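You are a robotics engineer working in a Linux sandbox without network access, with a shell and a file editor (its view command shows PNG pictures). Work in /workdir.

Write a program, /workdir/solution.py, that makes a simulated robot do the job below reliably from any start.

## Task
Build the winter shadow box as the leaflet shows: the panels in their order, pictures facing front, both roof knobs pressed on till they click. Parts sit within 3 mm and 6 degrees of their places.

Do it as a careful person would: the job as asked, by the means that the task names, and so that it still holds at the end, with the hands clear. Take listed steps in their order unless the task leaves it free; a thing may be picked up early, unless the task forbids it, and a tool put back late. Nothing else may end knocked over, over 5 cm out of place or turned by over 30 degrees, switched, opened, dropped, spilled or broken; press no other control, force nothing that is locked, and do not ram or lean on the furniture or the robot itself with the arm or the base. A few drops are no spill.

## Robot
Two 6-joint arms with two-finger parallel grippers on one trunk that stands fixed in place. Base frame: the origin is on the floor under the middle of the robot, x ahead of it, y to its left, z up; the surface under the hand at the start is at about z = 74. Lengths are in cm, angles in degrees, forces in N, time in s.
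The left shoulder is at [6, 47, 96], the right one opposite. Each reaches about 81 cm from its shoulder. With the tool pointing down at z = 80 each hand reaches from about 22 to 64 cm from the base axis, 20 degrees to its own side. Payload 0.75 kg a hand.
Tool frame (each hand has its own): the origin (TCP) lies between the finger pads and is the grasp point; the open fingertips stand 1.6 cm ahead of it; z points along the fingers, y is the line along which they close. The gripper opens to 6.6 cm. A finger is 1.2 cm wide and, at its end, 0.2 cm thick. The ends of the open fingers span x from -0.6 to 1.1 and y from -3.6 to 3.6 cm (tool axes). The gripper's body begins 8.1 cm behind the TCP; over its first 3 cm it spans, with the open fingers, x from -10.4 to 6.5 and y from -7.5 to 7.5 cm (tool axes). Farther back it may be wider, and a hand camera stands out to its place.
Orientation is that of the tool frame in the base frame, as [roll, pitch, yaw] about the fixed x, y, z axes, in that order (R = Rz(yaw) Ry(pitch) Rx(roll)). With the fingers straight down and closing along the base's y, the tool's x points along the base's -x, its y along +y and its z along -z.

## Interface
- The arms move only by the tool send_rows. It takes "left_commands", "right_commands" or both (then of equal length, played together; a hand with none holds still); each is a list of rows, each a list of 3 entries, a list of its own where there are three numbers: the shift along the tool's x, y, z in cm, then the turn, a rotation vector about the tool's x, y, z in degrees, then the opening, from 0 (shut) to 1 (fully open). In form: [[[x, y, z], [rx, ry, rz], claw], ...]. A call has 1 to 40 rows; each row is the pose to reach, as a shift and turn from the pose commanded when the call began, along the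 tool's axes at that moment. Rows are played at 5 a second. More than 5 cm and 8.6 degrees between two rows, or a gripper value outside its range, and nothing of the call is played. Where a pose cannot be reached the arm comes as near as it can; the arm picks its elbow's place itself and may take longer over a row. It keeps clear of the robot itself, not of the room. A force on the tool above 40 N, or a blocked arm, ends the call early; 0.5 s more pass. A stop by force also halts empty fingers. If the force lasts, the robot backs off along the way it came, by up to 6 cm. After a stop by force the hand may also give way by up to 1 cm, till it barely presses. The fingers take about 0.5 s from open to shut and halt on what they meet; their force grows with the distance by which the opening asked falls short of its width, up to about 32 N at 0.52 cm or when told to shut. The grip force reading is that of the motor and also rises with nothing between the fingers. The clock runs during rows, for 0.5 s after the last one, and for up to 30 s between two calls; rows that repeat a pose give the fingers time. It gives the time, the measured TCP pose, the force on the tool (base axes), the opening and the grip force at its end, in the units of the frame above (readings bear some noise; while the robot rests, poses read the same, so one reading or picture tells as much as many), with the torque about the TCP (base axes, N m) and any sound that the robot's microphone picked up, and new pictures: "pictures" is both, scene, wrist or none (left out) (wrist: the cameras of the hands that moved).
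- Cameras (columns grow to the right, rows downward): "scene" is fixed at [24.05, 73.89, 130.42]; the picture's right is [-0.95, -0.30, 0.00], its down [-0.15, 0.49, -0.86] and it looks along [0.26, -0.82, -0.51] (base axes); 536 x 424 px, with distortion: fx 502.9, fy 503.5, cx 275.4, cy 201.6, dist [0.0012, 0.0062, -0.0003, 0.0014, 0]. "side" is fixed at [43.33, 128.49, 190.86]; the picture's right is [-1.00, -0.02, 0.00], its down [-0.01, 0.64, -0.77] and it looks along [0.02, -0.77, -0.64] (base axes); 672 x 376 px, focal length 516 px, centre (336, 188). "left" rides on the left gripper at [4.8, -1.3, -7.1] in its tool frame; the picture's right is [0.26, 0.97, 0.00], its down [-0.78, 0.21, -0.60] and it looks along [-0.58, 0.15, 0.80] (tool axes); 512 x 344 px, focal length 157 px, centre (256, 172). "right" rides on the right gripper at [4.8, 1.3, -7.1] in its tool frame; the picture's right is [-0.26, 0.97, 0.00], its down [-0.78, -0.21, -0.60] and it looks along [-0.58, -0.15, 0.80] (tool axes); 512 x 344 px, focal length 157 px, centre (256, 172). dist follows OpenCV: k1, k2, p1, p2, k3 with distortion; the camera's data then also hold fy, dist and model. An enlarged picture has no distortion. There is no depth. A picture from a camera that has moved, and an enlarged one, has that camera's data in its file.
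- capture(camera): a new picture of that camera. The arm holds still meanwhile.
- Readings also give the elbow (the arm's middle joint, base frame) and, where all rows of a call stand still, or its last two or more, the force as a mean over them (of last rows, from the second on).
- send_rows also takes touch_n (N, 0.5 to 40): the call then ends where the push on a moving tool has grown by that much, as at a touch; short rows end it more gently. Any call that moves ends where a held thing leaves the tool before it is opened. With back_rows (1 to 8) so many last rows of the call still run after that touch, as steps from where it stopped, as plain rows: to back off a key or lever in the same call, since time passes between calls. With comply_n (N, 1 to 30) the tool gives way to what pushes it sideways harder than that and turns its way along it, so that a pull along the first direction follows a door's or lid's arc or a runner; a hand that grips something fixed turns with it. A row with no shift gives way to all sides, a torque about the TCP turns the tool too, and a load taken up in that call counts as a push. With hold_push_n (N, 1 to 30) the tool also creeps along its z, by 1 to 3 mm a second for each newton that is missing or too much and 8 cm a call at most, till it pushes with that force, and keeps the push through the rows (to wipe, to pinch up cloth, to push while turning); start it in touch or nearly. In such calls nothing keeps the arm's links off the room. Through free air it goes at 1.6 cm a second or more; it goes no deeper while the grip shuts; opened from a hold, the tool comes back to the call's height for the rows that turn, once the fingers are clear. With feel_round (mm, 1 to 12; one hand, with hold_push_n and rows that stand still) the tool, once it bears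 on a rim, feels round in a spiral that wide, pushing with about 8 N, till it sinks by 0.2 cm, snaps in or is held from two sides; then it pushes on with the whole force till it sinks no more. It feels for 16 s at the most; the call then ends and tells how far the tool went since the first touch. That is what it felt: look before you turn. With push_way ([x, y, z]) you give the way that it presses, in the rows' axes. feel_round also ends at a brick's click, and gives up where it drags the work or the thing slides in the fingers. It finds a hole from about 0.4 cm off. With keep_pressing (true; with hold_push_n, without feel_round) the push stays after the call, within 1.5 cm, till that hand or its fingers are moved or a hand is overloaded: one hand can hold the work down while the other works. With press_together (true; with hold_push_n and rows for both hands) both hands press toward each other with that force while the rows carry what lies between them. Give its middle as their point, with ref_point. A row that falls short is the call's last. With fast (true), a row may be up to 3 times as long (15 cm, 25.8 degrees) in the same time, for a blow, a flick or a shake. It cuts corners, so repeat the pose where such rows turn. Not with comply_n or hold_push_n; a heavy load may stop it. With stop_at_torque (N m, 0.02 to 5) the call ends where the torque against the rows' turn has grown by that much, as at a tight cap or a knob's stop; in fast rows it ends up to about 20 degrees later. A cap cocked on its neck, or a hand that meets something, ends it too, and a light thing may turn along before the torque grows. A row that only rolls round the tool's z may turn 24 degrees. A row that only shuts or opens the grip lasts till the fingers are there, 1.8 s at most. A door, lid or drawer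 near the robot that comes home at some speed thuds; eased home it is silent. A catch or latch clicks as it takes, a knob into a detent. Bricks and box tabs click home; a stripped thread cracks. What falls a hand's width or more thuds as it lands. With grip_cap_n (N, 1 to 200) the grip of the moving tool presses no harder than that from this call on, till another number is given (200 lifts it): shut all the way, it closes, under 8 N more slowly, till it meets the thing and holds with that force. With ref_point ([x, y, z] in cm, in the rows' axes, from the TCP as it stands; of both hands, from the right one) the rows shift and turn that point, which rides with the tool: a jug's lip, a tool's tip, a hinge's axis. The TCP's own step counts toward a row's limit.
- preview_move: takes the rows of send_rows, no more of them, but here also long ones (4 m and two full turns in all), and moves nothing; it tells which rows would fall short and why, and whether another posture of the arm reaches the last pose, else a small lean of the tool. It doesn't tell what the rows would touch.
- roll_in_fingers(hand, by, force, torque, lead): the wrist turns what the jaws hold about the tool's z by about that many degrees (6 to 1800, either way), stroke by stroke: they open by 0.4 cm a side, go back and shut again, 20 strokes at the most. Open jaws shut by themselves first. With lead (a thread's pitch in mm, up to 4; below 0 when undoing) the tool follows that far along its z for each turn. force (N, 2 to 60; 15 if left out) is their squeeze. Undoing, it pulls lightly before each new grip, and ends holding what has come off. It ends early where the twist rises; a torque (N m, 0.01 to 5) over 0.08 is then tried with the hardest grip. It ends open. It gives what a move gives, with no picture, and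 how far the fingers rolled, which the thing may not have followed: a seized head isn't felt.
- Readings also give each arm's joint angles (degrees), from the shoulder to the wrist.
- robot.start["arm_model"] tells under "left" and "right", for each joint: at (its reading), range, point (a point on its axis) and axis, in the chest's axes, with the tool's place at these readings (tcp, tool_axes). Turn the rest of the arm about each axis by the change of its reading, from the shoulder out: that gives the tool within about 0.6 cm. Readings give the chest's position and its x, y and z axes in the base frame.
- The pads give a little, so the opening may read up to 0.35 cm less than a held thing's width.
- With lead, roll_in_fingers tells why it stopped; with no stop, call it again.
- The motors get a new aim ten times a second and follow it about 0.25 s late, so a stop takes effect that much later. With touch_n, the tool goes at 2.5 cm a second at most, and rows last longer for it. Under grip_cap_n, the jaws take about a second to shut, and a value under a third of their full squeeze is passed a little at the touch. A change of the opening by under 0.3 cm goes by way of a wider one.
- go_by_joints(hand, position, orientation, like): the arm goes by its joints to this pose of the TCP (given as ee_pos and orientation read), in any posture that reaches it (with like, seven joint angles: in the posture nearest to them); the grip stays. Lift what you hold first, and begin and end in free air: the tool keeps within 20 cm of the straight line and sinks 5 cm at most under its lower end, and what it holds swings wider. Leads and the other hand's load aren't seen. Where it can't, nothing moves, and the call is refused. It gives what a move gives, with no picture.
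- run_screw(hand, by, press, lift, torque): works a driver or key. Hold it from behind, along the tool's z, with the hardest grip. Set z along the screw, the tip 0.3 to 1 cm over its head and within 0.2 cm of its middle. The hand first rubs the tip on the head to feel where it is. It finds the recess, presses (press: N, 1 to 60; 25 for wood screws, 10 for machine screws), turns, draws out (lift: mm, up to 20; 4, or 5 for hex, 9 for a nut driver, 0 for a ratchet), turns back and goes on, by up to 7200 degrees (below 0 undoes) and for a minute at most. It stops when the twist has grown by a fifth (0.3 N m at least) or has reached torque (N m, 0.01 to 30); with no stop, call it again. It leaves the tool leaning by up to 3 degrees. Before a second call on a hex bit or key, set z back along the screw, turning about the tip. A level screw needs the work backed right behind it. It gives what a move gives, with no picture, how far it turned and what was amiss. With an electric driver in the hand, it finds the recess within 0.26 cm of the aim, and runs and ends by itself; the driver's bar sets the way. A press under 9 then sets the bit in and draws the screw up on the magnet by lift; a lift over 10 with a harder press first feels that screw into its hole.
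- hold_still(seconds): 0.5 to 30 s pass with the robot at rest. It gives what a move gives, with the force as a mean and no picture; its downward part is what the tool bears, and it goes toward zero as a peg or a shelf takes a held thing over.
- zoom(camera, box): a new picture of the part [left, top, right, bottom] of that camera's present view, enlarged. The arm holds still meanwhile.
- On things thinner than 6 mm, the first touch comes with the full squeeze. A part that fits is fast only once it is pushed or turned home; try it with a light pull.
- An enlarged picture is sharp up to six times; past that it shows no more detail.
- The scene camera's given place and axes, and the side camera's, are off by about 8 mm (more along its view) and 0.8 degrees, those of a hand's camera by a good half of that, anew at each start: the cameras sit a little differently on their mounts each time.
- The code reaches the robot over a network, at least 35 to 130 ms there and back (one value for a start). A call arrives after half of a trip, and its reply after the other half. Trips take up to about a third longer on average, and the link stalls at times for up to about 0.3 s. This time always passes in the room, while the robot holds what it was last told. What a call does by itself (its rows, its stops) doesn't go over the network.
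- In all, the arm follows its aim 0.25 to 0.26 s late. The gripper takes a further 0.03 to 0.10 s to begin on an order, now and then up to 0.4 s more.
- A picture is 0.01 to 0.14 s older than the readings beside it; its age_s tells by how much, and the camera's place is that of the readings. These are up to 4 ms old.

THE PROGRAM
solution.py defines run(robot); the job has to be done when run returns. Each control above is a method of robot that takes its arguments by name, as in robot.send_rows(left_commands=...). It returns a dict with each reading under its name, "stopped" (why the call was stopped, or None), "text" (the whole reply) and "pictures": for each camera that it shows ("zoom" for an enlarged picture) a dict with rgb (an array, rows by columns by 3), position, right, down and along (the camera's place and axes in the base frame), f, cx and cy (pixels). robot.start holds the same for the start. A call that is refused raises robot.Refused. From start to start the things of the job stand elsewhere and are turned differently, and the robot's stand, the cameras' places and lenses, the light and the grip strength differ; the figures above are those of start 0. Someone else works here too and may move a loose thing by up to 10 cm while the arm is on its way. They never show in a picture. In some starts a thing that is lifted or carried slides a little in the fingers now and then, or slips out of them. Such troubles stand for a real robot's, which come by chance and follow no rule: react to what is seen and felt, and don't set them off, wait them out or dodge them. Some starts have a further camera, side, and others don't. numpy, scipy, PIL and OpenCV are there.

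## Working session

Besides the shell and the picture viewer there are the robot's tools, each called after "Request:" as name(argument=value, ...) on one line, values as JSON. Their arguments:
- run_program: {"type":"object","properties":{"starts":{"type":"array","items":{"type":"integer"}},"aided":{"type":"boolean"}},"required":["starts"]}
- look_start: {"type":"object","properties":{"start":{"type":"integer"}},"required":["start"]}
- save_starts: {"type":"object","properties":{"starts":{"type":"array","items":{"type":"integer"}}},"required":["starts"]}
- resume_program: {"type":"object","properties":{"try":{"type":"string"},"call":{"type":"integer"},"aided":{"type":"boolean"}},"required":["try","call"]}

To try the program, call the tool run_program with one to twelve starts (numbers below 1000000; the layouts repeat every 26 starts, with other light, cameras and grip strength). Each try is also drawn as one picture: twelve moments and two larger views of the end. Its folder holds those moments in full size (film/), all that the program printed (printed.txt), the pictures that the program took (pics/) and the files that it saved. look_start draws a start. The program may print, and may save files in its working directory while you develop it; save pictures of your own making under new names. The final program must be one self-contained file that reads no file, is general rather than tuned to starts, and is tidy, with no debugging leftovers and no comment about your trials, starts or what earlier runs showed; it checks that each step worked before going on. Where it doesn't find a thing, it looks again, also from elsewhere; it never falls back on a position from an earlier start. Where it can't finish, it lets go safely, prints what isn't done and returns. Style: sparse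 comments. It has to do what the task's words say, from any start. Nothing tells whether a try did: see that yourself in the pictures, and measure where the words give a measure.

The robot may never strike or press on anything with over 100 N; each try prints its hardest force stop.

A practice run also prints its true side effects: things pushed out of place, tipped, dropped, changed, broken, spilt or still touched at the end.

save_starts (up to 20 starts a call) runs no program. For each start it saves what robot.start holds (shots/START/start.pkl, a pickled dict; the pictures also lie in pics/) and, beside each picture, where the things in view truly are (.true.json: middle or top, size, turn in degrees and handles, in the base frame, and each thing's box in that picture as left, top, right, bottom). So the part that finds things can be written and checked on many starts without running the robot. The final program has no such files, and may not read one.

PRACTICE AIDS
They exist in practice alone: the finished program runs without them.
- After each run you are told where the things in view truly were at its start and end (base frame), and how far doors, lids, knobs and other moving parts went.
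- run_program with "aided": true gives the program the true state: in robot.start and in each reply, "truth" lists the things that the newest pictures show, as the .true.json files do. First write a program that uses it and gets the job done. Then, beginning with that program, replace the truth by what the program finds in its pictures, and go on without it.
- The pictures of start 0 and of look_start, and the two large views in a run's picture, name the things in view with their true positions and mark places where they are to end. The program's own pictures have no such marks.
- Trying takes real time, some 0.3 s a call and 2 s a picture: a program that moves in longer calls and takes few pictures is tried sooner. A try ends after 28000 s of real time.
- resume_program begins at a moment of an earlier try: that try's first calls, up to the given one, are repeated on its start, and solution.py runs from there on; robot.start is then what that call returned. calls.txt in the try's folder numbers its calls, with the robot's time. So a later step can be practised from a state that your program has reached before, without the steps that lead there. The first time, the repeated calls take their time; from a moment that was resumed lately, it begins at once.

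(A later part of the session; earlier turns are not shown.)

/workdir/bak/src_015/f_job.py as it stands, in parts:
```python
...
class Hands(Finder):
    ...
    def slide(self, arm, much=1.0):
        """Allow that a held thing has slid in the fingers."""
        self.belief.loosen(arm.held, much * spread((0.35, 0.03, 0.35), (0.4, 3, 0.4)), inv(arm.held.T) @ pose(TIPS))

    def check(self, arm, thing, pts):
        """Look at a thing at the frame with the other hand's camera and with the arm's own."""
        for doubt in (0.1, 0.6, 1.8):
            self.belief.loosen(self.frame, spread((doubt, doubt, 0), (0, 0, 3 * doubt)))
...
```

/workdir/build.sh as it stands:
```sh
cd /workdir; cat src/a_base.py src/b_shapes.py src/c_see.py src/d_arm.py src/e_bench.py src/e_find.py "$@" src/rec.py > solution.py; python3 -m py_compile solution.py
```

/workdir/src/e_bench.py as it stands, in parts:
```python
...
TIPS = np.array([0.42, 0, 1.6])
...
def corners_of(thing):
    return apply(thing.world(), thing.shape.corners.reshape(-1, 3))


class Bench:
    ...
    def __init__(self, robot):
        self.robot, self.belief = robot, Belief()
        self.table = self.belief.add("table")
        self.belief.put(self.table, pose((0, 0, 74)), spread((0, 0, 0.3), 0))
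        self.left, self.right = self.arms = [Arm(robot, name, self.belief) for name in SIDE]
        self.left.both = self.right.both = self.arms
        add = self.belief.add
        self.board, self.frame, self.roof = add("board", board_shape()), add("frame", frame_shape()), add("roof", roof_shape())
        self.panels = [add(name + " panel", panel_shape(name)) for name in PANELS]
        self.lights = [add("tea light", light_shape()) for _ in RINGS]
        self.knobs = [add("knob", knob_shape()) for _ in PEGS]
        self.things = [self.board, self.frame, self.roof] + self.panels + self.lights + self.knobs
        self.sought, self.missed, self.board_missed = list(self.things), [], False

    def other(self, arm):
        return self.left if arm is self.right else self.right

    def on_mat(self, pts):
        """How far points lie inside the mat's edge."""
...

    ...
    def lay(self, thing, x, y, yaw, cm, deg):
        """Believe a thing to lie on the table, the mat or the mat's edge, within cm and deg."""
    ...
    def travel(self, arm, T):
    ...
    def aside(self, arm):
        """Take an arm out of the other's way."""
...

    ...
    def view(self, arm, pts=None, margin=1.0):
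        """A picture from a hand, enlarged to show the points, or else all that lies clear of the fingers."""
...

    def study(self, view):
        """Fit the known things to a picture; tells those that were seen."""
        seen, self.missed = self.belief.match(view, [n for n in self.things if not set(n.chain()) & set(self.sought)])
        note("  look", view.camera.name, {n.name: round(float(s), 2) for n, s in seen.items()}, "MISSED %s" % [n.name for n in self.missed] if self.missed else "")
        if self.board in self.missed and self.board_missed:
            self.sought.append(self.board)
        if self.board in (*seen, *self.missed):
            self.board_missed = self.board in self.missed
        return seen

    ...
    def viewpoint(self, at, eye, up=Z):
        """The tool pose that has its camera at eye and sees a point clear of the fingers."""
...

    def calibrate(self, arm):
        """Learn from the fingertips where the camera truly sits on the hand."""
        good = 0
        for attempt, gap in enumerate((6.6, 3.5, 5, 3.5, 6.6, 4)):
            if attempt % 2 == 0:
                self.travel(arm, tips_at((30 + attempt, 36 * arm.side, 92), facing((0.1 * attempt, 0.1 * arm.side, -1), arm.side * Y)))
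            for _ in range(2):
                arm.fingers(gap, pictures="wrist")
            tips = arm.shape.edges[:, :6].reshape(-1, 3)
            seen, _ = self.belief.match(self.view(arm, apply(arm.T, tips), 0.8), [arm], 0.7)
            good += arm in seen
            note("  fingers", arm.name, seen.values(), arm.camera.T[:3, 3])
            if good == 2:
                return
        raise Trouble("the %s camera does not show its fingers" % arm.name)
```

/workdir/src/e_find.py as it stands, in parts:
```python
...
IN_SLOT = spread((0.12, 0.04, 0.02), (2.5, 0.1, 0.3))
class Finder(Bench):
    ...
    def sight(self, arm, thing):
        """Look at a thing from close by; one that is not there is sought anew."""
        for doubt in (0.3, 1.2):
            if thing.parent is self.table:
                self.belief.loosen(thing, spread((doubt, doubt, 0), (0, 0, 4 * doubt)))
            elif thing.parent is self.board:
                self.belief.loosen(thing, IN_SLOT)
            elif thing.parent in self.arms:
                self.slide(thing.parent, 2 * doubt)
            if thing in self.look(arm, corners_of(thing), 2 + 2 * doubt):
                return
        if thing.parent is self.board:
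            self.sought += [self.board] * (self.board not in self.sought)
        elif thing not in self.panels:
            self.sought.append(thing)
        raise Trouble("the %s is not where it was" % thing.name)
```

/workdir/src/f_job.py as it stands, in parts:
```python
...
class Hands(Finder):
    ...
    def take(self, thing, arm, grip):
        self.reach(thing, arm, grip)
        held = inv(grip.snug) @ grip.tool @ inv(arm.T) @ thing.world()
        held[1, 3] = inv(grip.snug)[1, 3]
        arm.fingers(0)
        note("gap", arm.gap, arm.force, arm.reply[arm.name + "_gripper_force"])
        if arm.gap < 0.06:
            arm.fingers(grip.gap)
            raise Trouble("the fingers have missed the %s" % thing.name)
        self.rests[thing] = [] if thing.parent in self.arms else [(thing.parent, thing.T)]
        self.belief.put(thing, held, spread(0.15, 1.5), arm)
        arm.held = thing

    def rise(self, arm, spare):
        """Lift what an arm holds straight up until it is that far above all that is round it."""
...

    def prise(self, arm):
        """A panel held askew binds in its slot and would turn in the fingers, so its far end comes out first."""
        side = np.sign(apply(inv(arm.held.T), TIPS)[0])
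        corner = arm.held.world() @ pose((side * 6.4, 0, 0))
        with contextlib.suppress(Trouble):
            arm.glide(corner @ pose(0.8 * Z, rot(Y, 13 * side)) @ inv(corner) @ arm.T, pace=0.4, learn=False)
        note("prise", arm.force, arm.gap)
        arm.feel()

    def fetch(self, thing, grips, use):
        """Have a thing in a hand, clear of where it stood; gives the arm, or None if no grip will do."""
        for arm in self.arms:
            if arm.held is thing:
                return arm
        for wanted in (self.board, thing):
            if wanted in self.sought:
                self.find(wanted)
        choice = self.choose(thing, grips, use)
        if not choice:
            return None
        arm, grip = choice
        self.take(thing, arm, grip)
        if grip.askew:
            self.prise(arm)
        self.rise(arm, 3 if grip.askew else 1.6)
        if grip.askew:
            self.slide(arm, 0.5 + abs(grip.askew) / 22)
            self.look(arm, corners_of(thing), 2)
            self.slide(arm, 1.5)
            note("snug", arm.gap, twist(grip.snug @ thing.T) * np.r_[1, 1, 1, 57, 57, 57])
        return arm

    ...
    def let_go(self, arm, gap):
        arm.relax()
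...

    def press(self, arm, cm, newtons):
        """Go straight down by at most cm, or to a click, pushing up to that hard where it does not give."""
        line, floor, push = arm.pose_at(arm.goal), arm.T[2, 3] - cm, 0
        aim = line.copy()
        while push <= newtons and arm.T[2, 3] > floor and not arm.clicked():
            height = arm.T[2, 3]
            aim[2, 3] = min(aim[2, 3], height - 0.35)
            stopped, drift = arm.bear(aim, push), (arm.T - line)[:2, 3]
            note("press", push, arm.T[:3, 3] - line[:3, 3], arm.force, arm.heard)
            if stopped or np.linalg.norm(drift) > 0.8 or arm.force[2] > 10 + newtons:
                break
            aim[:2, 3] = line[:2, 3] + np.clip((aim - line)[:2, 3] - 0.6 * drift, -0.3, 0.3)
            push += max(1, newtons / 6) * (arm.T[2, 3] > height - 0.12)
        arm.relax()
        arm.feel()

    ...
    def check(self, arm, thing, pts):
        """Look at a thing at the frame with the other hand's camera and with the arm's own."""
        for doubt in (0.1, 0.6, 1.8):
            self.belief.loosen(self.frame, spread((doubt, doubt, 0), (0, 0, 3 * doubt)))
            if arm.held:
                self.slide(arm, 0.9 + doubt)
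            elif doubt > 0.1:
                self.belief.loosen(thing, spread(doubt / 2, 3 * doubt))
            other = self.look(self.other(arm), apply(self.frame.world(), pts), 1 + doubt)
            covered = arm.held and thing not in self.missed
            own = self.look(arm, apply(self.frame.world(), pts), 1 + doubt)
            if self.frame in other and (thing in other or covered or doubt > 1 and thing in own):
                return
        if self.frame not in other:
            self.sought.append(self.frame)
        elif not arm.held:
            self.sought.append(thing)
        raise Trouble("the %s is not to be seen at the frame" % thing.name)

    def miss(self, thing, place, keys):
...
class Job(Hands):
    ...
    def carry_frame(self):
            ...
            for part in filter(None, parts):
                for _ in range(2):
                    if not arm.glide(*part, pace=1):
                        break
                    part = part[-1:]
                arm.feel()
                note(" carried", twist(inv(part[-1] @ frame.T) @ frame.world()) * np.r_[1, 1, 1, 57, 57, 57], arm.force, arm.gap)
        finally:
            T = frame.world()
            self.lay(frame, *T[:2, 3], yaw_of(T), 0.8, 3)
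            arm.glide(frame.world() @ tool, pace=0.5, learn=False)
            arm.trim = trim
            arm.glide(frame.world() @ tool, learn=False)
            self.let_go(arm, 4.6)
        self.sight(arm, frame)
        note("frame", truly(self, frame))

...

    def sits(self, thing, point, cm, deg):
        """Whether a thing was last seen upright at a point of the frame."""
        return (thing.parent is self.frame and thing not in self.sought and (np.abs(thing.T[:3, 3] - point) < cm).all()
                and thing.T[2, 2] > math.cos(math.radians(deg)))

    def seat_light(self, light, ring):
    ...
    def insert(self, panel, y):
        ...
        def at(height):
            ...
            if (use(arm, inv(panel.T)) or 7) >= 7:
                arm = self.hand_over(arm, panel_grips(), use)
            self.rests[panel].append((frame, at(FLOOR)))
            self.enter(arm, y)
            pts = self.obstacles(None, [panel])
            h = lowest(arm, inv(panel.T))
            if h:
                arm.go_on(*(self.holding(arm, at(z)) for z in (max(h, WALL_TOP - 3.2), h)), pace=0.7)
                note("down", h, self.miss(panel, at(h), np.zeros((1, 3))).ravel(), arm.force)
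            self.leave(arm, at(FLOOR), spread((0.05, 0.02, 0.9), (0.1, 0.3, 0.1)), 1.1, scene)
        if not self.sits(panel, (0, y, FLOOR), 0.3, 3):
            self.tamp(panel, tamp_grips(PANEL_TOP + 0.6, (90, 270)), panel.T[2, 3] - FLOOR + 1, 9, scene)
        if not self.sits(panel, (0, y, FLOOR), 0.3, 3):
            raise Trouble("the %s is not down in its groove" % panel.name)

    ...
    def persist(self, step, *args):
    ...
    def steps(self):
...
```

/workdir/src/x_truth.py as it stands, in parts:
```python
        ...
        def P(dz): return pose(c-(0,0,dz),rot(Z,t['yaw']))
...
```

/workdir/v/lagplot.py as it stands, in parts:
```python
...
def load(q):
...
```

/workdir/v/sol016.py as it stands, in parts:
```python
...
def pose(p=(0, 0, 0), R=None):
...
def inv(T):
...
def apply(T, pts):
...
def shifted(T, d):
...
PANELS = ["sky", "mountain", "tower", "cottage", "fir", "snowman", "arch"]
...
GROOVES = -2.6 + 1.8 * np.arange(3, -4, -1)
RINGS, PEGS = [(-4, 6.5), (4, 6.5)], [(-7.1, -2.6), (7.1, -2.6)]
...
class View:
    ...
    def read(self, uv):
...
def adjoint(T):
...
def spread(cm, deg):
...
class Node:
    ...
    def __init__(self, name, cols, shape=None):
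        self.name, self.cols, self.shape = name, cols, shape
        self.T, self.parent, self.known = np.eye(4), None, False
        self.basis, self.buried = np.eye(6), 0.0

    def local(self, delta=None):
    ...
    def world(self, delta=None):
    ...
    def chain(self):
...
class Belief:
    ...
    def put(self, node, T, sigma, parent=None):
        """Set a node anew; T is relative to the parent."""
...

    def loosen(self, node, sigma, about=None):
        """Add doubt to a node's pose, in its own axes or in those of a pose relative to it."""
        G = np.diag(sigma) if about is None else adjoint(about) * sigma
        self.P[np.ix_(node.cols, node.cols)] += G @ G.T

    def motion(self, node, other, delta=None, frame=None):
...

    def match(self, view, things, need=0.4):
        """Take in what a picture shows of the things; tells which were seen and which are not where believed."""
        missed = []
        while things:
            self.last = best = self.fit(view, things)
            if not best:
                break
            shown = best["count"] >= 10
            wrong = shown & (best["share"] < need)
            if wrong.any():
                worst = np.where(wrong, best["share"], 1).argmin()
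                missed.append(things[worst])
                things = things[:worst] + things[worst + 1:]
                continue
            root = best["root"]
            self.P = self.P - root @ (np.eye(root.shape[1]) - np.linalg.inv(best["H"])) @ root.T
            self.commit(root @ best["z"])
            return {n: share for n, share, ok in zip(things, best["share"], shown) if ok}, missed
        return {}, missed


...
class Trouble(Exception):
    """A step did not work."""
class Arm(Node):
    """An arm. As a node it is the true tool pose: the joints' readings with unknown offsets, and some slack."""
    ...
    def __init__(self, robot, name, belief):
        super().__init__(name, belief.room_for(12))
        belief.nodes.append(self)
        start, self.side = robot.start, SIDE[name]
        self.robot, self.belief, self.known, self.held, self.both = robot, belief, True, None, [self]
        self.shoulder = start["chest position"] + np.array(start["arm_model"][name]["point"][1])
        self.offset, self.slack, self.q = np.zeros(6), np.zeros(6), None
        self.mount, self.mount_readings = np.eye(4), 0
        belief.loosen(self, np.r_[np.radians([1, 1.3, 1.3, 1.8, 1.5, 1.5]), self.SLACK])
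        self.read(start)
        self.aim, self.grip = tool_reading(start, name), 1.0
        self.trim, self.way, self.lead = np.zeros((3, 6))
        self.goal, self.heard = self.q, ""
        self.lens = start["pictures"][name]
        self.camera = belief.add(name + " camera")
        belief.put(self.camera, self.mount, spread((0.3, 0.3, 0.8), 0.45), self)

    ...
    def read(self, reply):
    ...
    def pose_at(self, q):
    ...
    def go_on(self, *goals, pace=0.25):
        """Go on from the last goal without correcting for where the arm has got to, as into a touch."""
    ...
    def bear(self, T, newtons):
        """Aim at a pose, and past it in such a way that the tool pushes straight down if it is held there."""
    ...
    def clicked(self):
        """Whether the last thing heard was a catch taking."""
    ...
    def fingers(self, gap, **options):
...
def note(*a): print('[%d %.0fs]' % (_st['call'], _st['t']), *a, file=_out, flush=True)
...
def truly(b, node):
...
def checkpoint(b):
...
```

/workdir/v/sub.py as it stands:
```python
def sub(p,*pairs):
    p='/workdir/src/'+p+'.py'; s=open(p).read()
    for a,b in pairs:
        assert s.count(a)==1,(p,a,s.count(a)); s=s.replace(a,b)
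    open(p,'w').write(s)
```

```bash
cd /workdir && python3 - <<'E'
exec(open('v/sub.py').read())
sub('c_see',
('''        self.basis, self.buried = np.eye(6), 0.0
''','''        self.basis, self.buried, self.need = np.eye(6), 0.0, 0.4
'''),
('''    def loosen(self, node, sigma, about=None):
        """Add doubt to a node's pose, in its own axes or in those of a pose relative to it."""
        G = np.diag(sigma) if about is None else adjoint(about) * sigma
        self.P[np.ix_(node.cols, node.cols)] += G @ G.T
''','''    def loosen(self, node, sigma):
        """Add doubt to a node's pose, in its own axes."""
        self.P[node.cols, node.cols] += np.square(sigma)

    def shake(self, nodes, sigma, about):
        """Add doubt that is common to some nodes, in the axes of a pose."""
        G = np.vstack([adjoint(inv(n.world()) @ about) * sigma for n in nodes])
        cols = np.concatenate([n.cols for n in nodes])
        self.P[np.ix_(cols, cols)] += G @ G.T
'''),
('def match(self, view, things, need=0.4):','def match(self, view, things):'),
('(best["share"] < need)','(best["share"] < [n.need for n in things])'),
)
sub('d_arm',('''        self.goal, self.heard = self.q, ""
''','''        self.goal, self.heard, self.need = self.q, "", 0.7
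'''))
sub('e_bench',
('[arm], 0.7)','[arm])'),
('''        self.sought, self.missed, self.board_missed = list(self.things), [], False
''','''        self.sought, self.missed, self.board_missed = list(self.things), [], False
        self.frame.need = 0.55  # its grooves also fit fairly well when shifted by a few
'''),
('''    def study(self, view):
        """Fit the known things to a picture; tells those that were seen."""
        seen, self.missed = self.belief.match(view, [n for n in self.things if not set(n.chain()) & set(self.sought)])
''','''    def study(self, view, things=None):
        """Fit the known things to a picture; tells those that were seen."""
        seen, self.missed = self.belief.match(view, [n for n in things or self.things if not set(n.chain()) & set(self.sought)])
'''),
('''        self.belief.loosen(arm.held, much * spread((0.35, 0.03, 0.35), (0.4, 3, 0.4)), inv(arm.held.T) @ pose(TIPS))

    def look(self, arm, pts=None, margin=1.0):
        return self.study(self.view(arm, pts, margin))
''','''        self.belief.shake([arm.held], much * spread((0.35, 0.03, 0.35), (0.4, 3, 0.4)), arm.T @ pose(TIPS))

    def jolt(self, cm):
        """Allow that the board has been dragged, with all that lies on it."""
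        things = [n for n in self.things if n.parent is self.table and self.on_mat(corners_of(n)).max() > 0]
        self.belief.shake(things, spread((cm, cm, 0), (0, 0, 1.5 * cm)), self.board.world())

    def look(self, arm, pts=None, margin=1.0, things=None):
        return self.study(self.view(arm, pts, margin), things)
'''))
sub('e_find',('''            elif thing.parent is self.board:
                self.belief.loosen(thing, IN_SLOT)
''','''            elif thing.parent is self.board:
                self.belief.loosen(thing, IN_SLOT)
                self.jolt(0.8 * (doubt > 1))
'''))
s=open('src/f_job.py').read()
a=s.index('    def prise('); b=s.index('    def fetch(')
open('src/f_job.py','w').write(s[:a]+s[b:])
sub('f_job',
('''        if grip.askew:
            self.prise(arm)
        self.rise(arm, 3 if grip.askew else 1.6)
''','''        if thing in self.panels:
            self.jolt(0.4 if grip.askew else 0.1)
        if grip.askew:
            # Held askew it binds in its slot, and a stretched arm that is held back would drag the board.
            self.press(arm, 2.2, 18, 1)
        self.rise(arm, 3 if grip.askew else 1.6)
'''),
('''        self.belief.put(thing, held, spread(0.15, 1.5), arm)
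        arm.held = thing
''','''        self.belief.put(thing, held, spread(0.15, 1.5), arm)
        arm.held, arm.heard = thing, ""
'''),
('''    def press(self, arm, cm, newtons):
        """Go straight down by at most cm, or to a click, pushing up to that hard where it does not give."""
        line, floor, push = arm.pose_at(arm.goal), arm.T[2, 3] - cm, 0
        aim = line.copy()
        while push <= newtons and arm.T[2, 3] > floor and not arm.clicked():
            height = arm.T[2, 3]
            aim[2, 3] = min(aim[2, 3], height - 0.35)
            stopped, drift = arm.bear(aim, push), (arm.T - line)[:2, 3]
            note("press", push, arm.T[:3, 3] - line[:3, 3], arm.force, arm.heard)
            if stopped or np.linalg.norm(drift) > 0.8 or arm.force[2] > 10 + newtons:
                break
            aim[:2, 3] = line[:2, 3] + np.clip((aim - line)[:2, 3] - 0.6 * drift, -0.3, 0.3)
            push += max(1, newtons / 6) * (arm.T[2, 3] > height - 0.12)
''','''    def press(self, arm, cm, newtons, way=-1):
        """Go straight down or up by at most cm, or to a click, with up to that force where it does not give."""
        line, start, push = arm.pose_at(arm.goal), arm.T[2, 3], 0
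        aim = line.copy()
        while push <= newtons and way * (arm.T[2, 3] - start) < cm and not arm.clicked():
            height = arm.T[2, 3]
            aim[2, 3] = way * max(way * aim[2, 3], way * height + 0.35)
            stopped, drift = arm.bear(aim, -way * push), (arm.T - line)[:2, 3]
            note("press", push, arm.T[:3, 3] - line[:3, 3], arm.force, arm.gap, arm.heard)
            if stopped or np.linalg.norm(drift) > 0.8 or -way * arm.force[2] > 10 + newtons:
                break
            aim[:2, 3] = line[:2, 3] + np.clip((aim - line)[:2, 3] - 0.6 * drift, -0.3, 0.3)
            push += max(1, newtons / 6) * (way * (arm.T[2, 3] - height) < 0.12)
'''),
('''        for doubt in (0.1, 0.6, 1.8):
            self.belief.loosen(self.frame''','''        things = [n for n in self.things if n is thing or self.frame in n.chain()]
        for doubt in (0.1, 0.6, 1.8):
            self.belief.loosen(self.frame'''),
('''            other = self.look(self.other(arm), apply(self.frame.world(), pts), 1 + doubt)''','''            other = self.look(self.other(arm), apply(self.frame.world(), pts), 1 + doubt, things)'''),
('''            own = self.look(arm, apply(self.frame.world(), pts), 1 + doubt)''','''            own = self.look(arm, apply(self.frame.world(), pts), 1 + doubt, things)'''),
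('''            T = frame.world()
            self.lay(frame''','''            T = frame.world()
            self.jolt(0.3)
            self.lay(frame'''),
('''                note("down", h, self.miss(panel, at(h), np.zeros((1, 3))).ravel(), arm.force)
''','''                note("down", h, self.miss(panel, at(h), np.zeros((1, 3))).ravel(), arm.force)
                self.check(arm, panel, scene)
                note("down", self.miss(panel, at(h), np.zeros((1, 3))).ravel(), truly(self, panel))
                if not self.sits(panel, (0, y, h), (0.5, 0.5, 1.5), 5, arm):
                    raise Trouble("the %s does not slide down its groove" % panel.name)
'''),
('''    def sits(self, thing, point, cm, deg):
        """Whether a thing was last seen upright at a point of the frame."""
        return (thing.parent is self.frame and thing not in self.sought and (np.abs(thing.T[:3, 3] - point) < cm).all()
                and thing.T[2, 2] > math.cos(math.radians(deg)))
''','''    def sits(self, thing, point, cm, deg, holder=None):
        """Whether a thing was last seen upright at a point of the frame."""
        T = inv(self.frame.world()) @ thing.world()
        return (thing.parent is (holder or self.frame) and thing not in self.sought and (np.abs(T[:3, 3] - point) < cm).all()
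                and T[2, 2] > math.cos(math.radians(deg)))
'''),
)
E
grep -n "loosen\|\.doubt(\|hand_to\|\.tell(" src/[a-f]_*.py | cut -c1-150; cat fake.py | head -80; cat dryall.sh
```

```text
src/c_see.py:190:        self.loosen(node, sigma)
src/c_see.py:192:    def loosen(self, node, sigma):
src/c_see.py:217:    def hand_to(self, node, parent):
src/d_arm.py:82:        belief.loosen(self, np.r_[np.radians([1, 1.3, 1.3, 1.8, 1.5, 1.5]), self.SLACK])
src/e_find.py:166:                self.belief.loosen(thing, spread((doubt, doubt, 0), (0, 0, 4 * doubt)))
src/e_find.py:168:                self.belief.loosen(thing, IN_SLOT)
src/f_job.py:305:            self.belief.loosen(self.frame, spread((doubt, doubt, 0), (0, 0, 3 * doubt)))
src/f_job.py:309:                self.belief.loosen(thing, spread(doubt / 2, 3 * doubt))
src/f_job.py:368:        self.belief.loosen(thing, spread((0.05, 0.02, 0.7), 1))
src/f_job.py:513:        self.belief.loosen(panel, spread(0.1, 1))
# kinematic dry run without pictures: checks the planning code
import pickle,sys,os,numpy as np,time
D='/tmp/dry'+sys.argv[1]; os.makedirs(D,exist_ok=True)
from tab import truth
st=int(sys.argv[1]); start=pickle.load(open(f'shots/{st}/start.pkl','rb')); start['truth']=truth(st)
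src=open('solution.py').read(); os.chdir(D); G={}; exec(src,G); globals().update({k:v for k,v in G.items() if not k.startswith('__')})
class Fake:
    class Refused(Exception): pass
    def __init__(s):
        s.start=start; s.r={k:v for k,v in start.items() if k!='truth'}; s.r['pictures']={}; s.C={h:tool_reading(start,h) for h in SIDE}; s.q={h:None for h in SIDE}
    def send_rows(s,**k):
        for h,sd in SIDE.items():
            rows=k.get(h+'_commands')
            if not rows: continue
            assert len(rows)<=40; prev=np.eye(4)
            for a in rows:
                T=step(np.r_[a[0],np.radians(a[1])]); d=apart(prev,T); assert d[0]<5 and d[1]<8.6,d; prev=T
            sh=np.array([6,47*sd,96.]); q=s.q[h] if s.q[h] is not None else joints_for(sh,s.C[h],np.array([-.7*sd,-1,1,0,1,0]))
            for a in rows:
                c=joints_for(sh,s.C[h]@step(np.r_[a[0],np.radians(a[1])]),q)
                if c is not None: q=np.clip(q,c-lag(q,np.ones(6)),c-lag(q,-np.ones(6)))
            s.C[h]=s.C[h]@prev; s.q[h]=q; T=links(sh,q)[0]; q=np.degrees(q)
            s.r=dict(s.r); s.r[h+'_ee_pos']=T[:3,3].tolist(); s.r[h+'_orientation']=Rotation.from_matrix(T[:3,:3]).as_euler('xyz',degrees=True).tolist()
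            s.r[h+'_joint angles']=[-sd*q[0],q[1]+78.7,0,q[2]+11.3,-sd*q[3],q[4],-sd*q[5]]; s.r[h+'_finger_gap']=6.6*a[2] or G.get('W',.13);s.r['heard']='snap' if G.get('W')==1.7 else ''; s.r['time']+=.2*len(rows)+.5
        return s.r
    def capture(s,**k): return s.r
    zoom=capture
exec(open('/workdir/src/x_truth.py').read(),G)
G['Finder'].survey=lambda s:G['from_truth'](s,start['truth'])
G['Bench'].look=lambda s,a,p=None,m=1:{n:1 for n in s.things}
_take=G['Hands'].take
def take(s,t,a,g):
    G['W']={'frame':1.78,'tea light':3.6,'knob':1.7,'roof':1.45 if g.gap<6 else 5.55}.get(t.name,.13); _take(s,t,a,g)
G['Hands'].take=take
G['run'](Fake())
print(''.join(l.replace('array','').replace('np.float64','').replace(' ','').replace('\n','')[:170]+'\n' for l in open('notes.txt') if any(w in l for w in sys.argv[2:])))
seq 0 25 | xargs -P2 -I{} sh -c 'python3 fake.py {} TROUBLE > /tmp/dry{}.out 2>&1; echo {} $(grep -v -E "^cpu|is built" /tmp/dry{}.out | tail -6 | cut -c1-90) $(grep -o "choose [a-z ]* (.[a-z]*., np.float64([0-9.]*)" /tmp/dry{}/notes.txt | sed "s/.*(//; s/)//" | sort -n | tail -1)' | tr '\n' ';'
```

```bash
cd /workdir && sed -i 's/G\[.Bench.\].look=lambda s,a,p=None,m=1:/G["Bench"].look=lambda s,a,p=None,m=1,t=None:/' fake.py && cat > src/x_drop.py <<'E'

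# dev only: lets go of a held thing on its way, to see how it falls
_drop = {'armed': set(), 'open': False}
_rng = np.random.default_rng()
_play = Arm.play
def _play2(self, path, **k):
    if self.held in _drop['armed'] and len(path) > 9 and not k:
        _drop['armed'].discard(self.held)
        n = int(_rng.integers(4, min(len(path), 36) + 1)); send = self.robot.send_rows
        def opened(**kw):
            rows = kw[self.name + '_commands']
            for r in rows[-2:]: r[2] = min(1.0, self.gap / 6.6 + 0.15)
            return send(**kw)
        self.robot.send_rows = opened
        _play(self, path[:n], hold=0, learn=False)
        del self.robot.send_rows
        self.fingers(0); self.gap = 0.0
        note('DROP', self.held.name, n, len(path), self.held.world()[:3, 3])
        return 'dropped'
    return _play(self, path, **k)
Arm.play = _play2
E
cat > src/x_exp3.py <<'E'

def run(robot):
    job = Job(robot)
    for step in job.steps():
        if 'tea light' in step[0]: break
        job.persist(*step[1:])
    P = dict(zip(PANELS, zip(job.panels, GROOVES)))
    todo = [(job.insert, *P[n]) for n in ('snowman', 'tower', 'arch', 'mountain')] + [(job.seat_light, job.lights[0], RINGS[0]), (job.lay_roof,)]
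    todo += [(job.press_knob, k, p) for k, p in zip(job.knobs, PEGS)] + [(job.insert, *P[_rng.choice(['sky', 'fir', 'cottage'])]), (job.seat_light, job.lights[1], RINGS[1])]
    _drop['armed'] = set(job.things) - {job.frame}
    def refuse(*a): raise Trouble('no drop')
    job.watch = refuse
    for f, *a in todo:
        try: f(*a)
        except Trouble as t:
            note('TROUBLE', t)
        for arm in job.arms:
            if arm.held:
                thing, lost = arm.held, arm.held.world()
                try:
                    job.let_go(arm, 6.6); thing.known = False; thing.parent = None; job.sought.append(thing)
                    at = np.array([np.clip(lost[0, 3], 26, 70), lost[1, 3], 75])
                    job.aside(job.other(arm))
                    for eye in ((np.clip(at[0] - 3, 30, 42), at[1] + 5 * arm.side, 116), (np.clip(at[0] - 3, 30, 44), at[1] + 20 * arm.side, 108)):
                        with contextlib.suppress(Trouble):
                            job.travel(arm, job.viewpoint(at, np.array(eye), -X))
                            job.look(arm); checkpoint(job)
                            note('FALLEN', thing.name, arm.name, lost[:3, 3], truly(job, thing) if 0 else [(t['centre'], t['yaw'], t['tilt']) for t in _st['truth'] if thing.name.split()[-1 if 'light' in thing.name else 0] in t['name'] and (thing.name != 'roof' or 'board' in t['name'])])
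                except Trouble as t:
                    note('TROUBLE', t)
E
sh build.sh src/f_job.py && python3 fake.py 15 TROUBLE press | head -20; sh build.sh src/f_job.py src/x_drop.py src/x_exp3.py; python3 -c "
import json;d=json.load(open('shots/0/pics/'+sorted(__import__('os').listdir('shots/0/pics'))[2]));print(str(d)[:900])"
```

```text
The shadow box is built.
cpu 6 wall 6
[3071s]press0[-0.-0.-0.35][-0.10.10.]3.6
[3172s]press0[-0.-0.-0.7][-0.10.10.]3.6
[3273s]press0[-0.-0.-1.05][-0.10.10.]3.6
[3374s]press0[-0.-0.-1.4][-0.10.10.]3.6
[52118s]press0[0.-0.-0.35][-0.10.10.]3.6
[53120s]press0[0.-0.-0.7][-0.10.10.]3.6
[54121s]press0[0.-0.-1.05][-0.10.10.]3.6
[55122s]press0[0.-0.-1.4][-0.10.10.]3.6
[85183s]press0[-0.-0.0.34][0.3-0.10.2]0.13
[86185s]press0.0[-0.0.0.69][0.3-0.10.2]0.13
[87186s]press0.0[-0.0.1.04][0.3-0.10.2]0.13
[88187s]press0.0[-0.0.1.39][0.3-0.10.2]0.13
[89189s]press0.0[-0.0.1.74][0.3-0.10.2]0.13
[90190s]press0.0[-0.0.2.09][0.3-0.10.2]0.13
[91191s]press0.0[-0.0.2.43][0.3-0.10.2]0.13
[112235s]press0[0.01-0.010.39][-0.10.10.]0.13
[113237s]press0.0[-0.010.0.73][-0.10.10.]0.13
[114238s]press0.0[-0.010.1.06][-0.10.10.]0.13
{'time_s': 0.0, 'things': [{'name': 'grooved frame', 'centre': [57.1, -2.0, 81.3], 'size': [16.0, 18.4, 13.5], 'yaw': -90.0, 'tilt': 0, 'foot_top_z': [74.6, 88.1], 'box': [112, 141, 212, 214]}, {'name': 'arch panel', 'centre': [59.7, 15.2, 79.6], 'size': [12.8, 0.3, 10.0], 'yaw': -90.0, 'tilt': 3, 'foot_top_z': [74.6, 84.6], 'box': [208, 185, 259, 218]}, {'name': 'snowman panel', 'centre': [66.3, -19.2, 79.6], 'size': [12.8, 0.3, 10.0], 'yaw': -90.0, 'tilt': 2, 'foot_top_z': [74.6, 84.6], 'box': [81, 199, 95, 205]}, {'name': 'fir panel', 'centre': [45.5, 15.2, 79.6], 'size': [12.8, 0.3, 10.0], 'yaw': -90.0, 'tilt': 0, 'foot_top_z': [74.6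, 84.6], 'box': [216, 138, 279, 173]}, {'name': 'cottage panel', 'centre': [52.5, -19.2, 79.6], 'size': [12.8, 0.3, 10.0], 'yaw': -90.0, 'tilt': 0, 'foot_top_z': [74.6, 84.6]}, {'name': 'tower panel', 'centre': [66.5, 15.2, 79.6], 'size': [12.8, 0.3, 10.0
```

```bash
cd /workdir && python3 - <<'E'
exec(open('v/sub.py').read())
sub('f_job',('''            self.press(arm, 2.2, 18, 1)
''','''            lean = self.board.world()[:3, :3] @ (self.rests[thing][0][1][:3, 2] - Z) * 8
            fix = np.random.default_rng().random() < 0.5
            note("lean", lean, fix)
            if fix:
                arm.go_on(shifted(arm.pose_at(arm.goal), -lean))
            self.press(arm, 2.2, 18, 1)
'''))
E
sh build.sh src/f_job.py src/x_drop.py src/x_exp3.py
```

```text
(no output)
```

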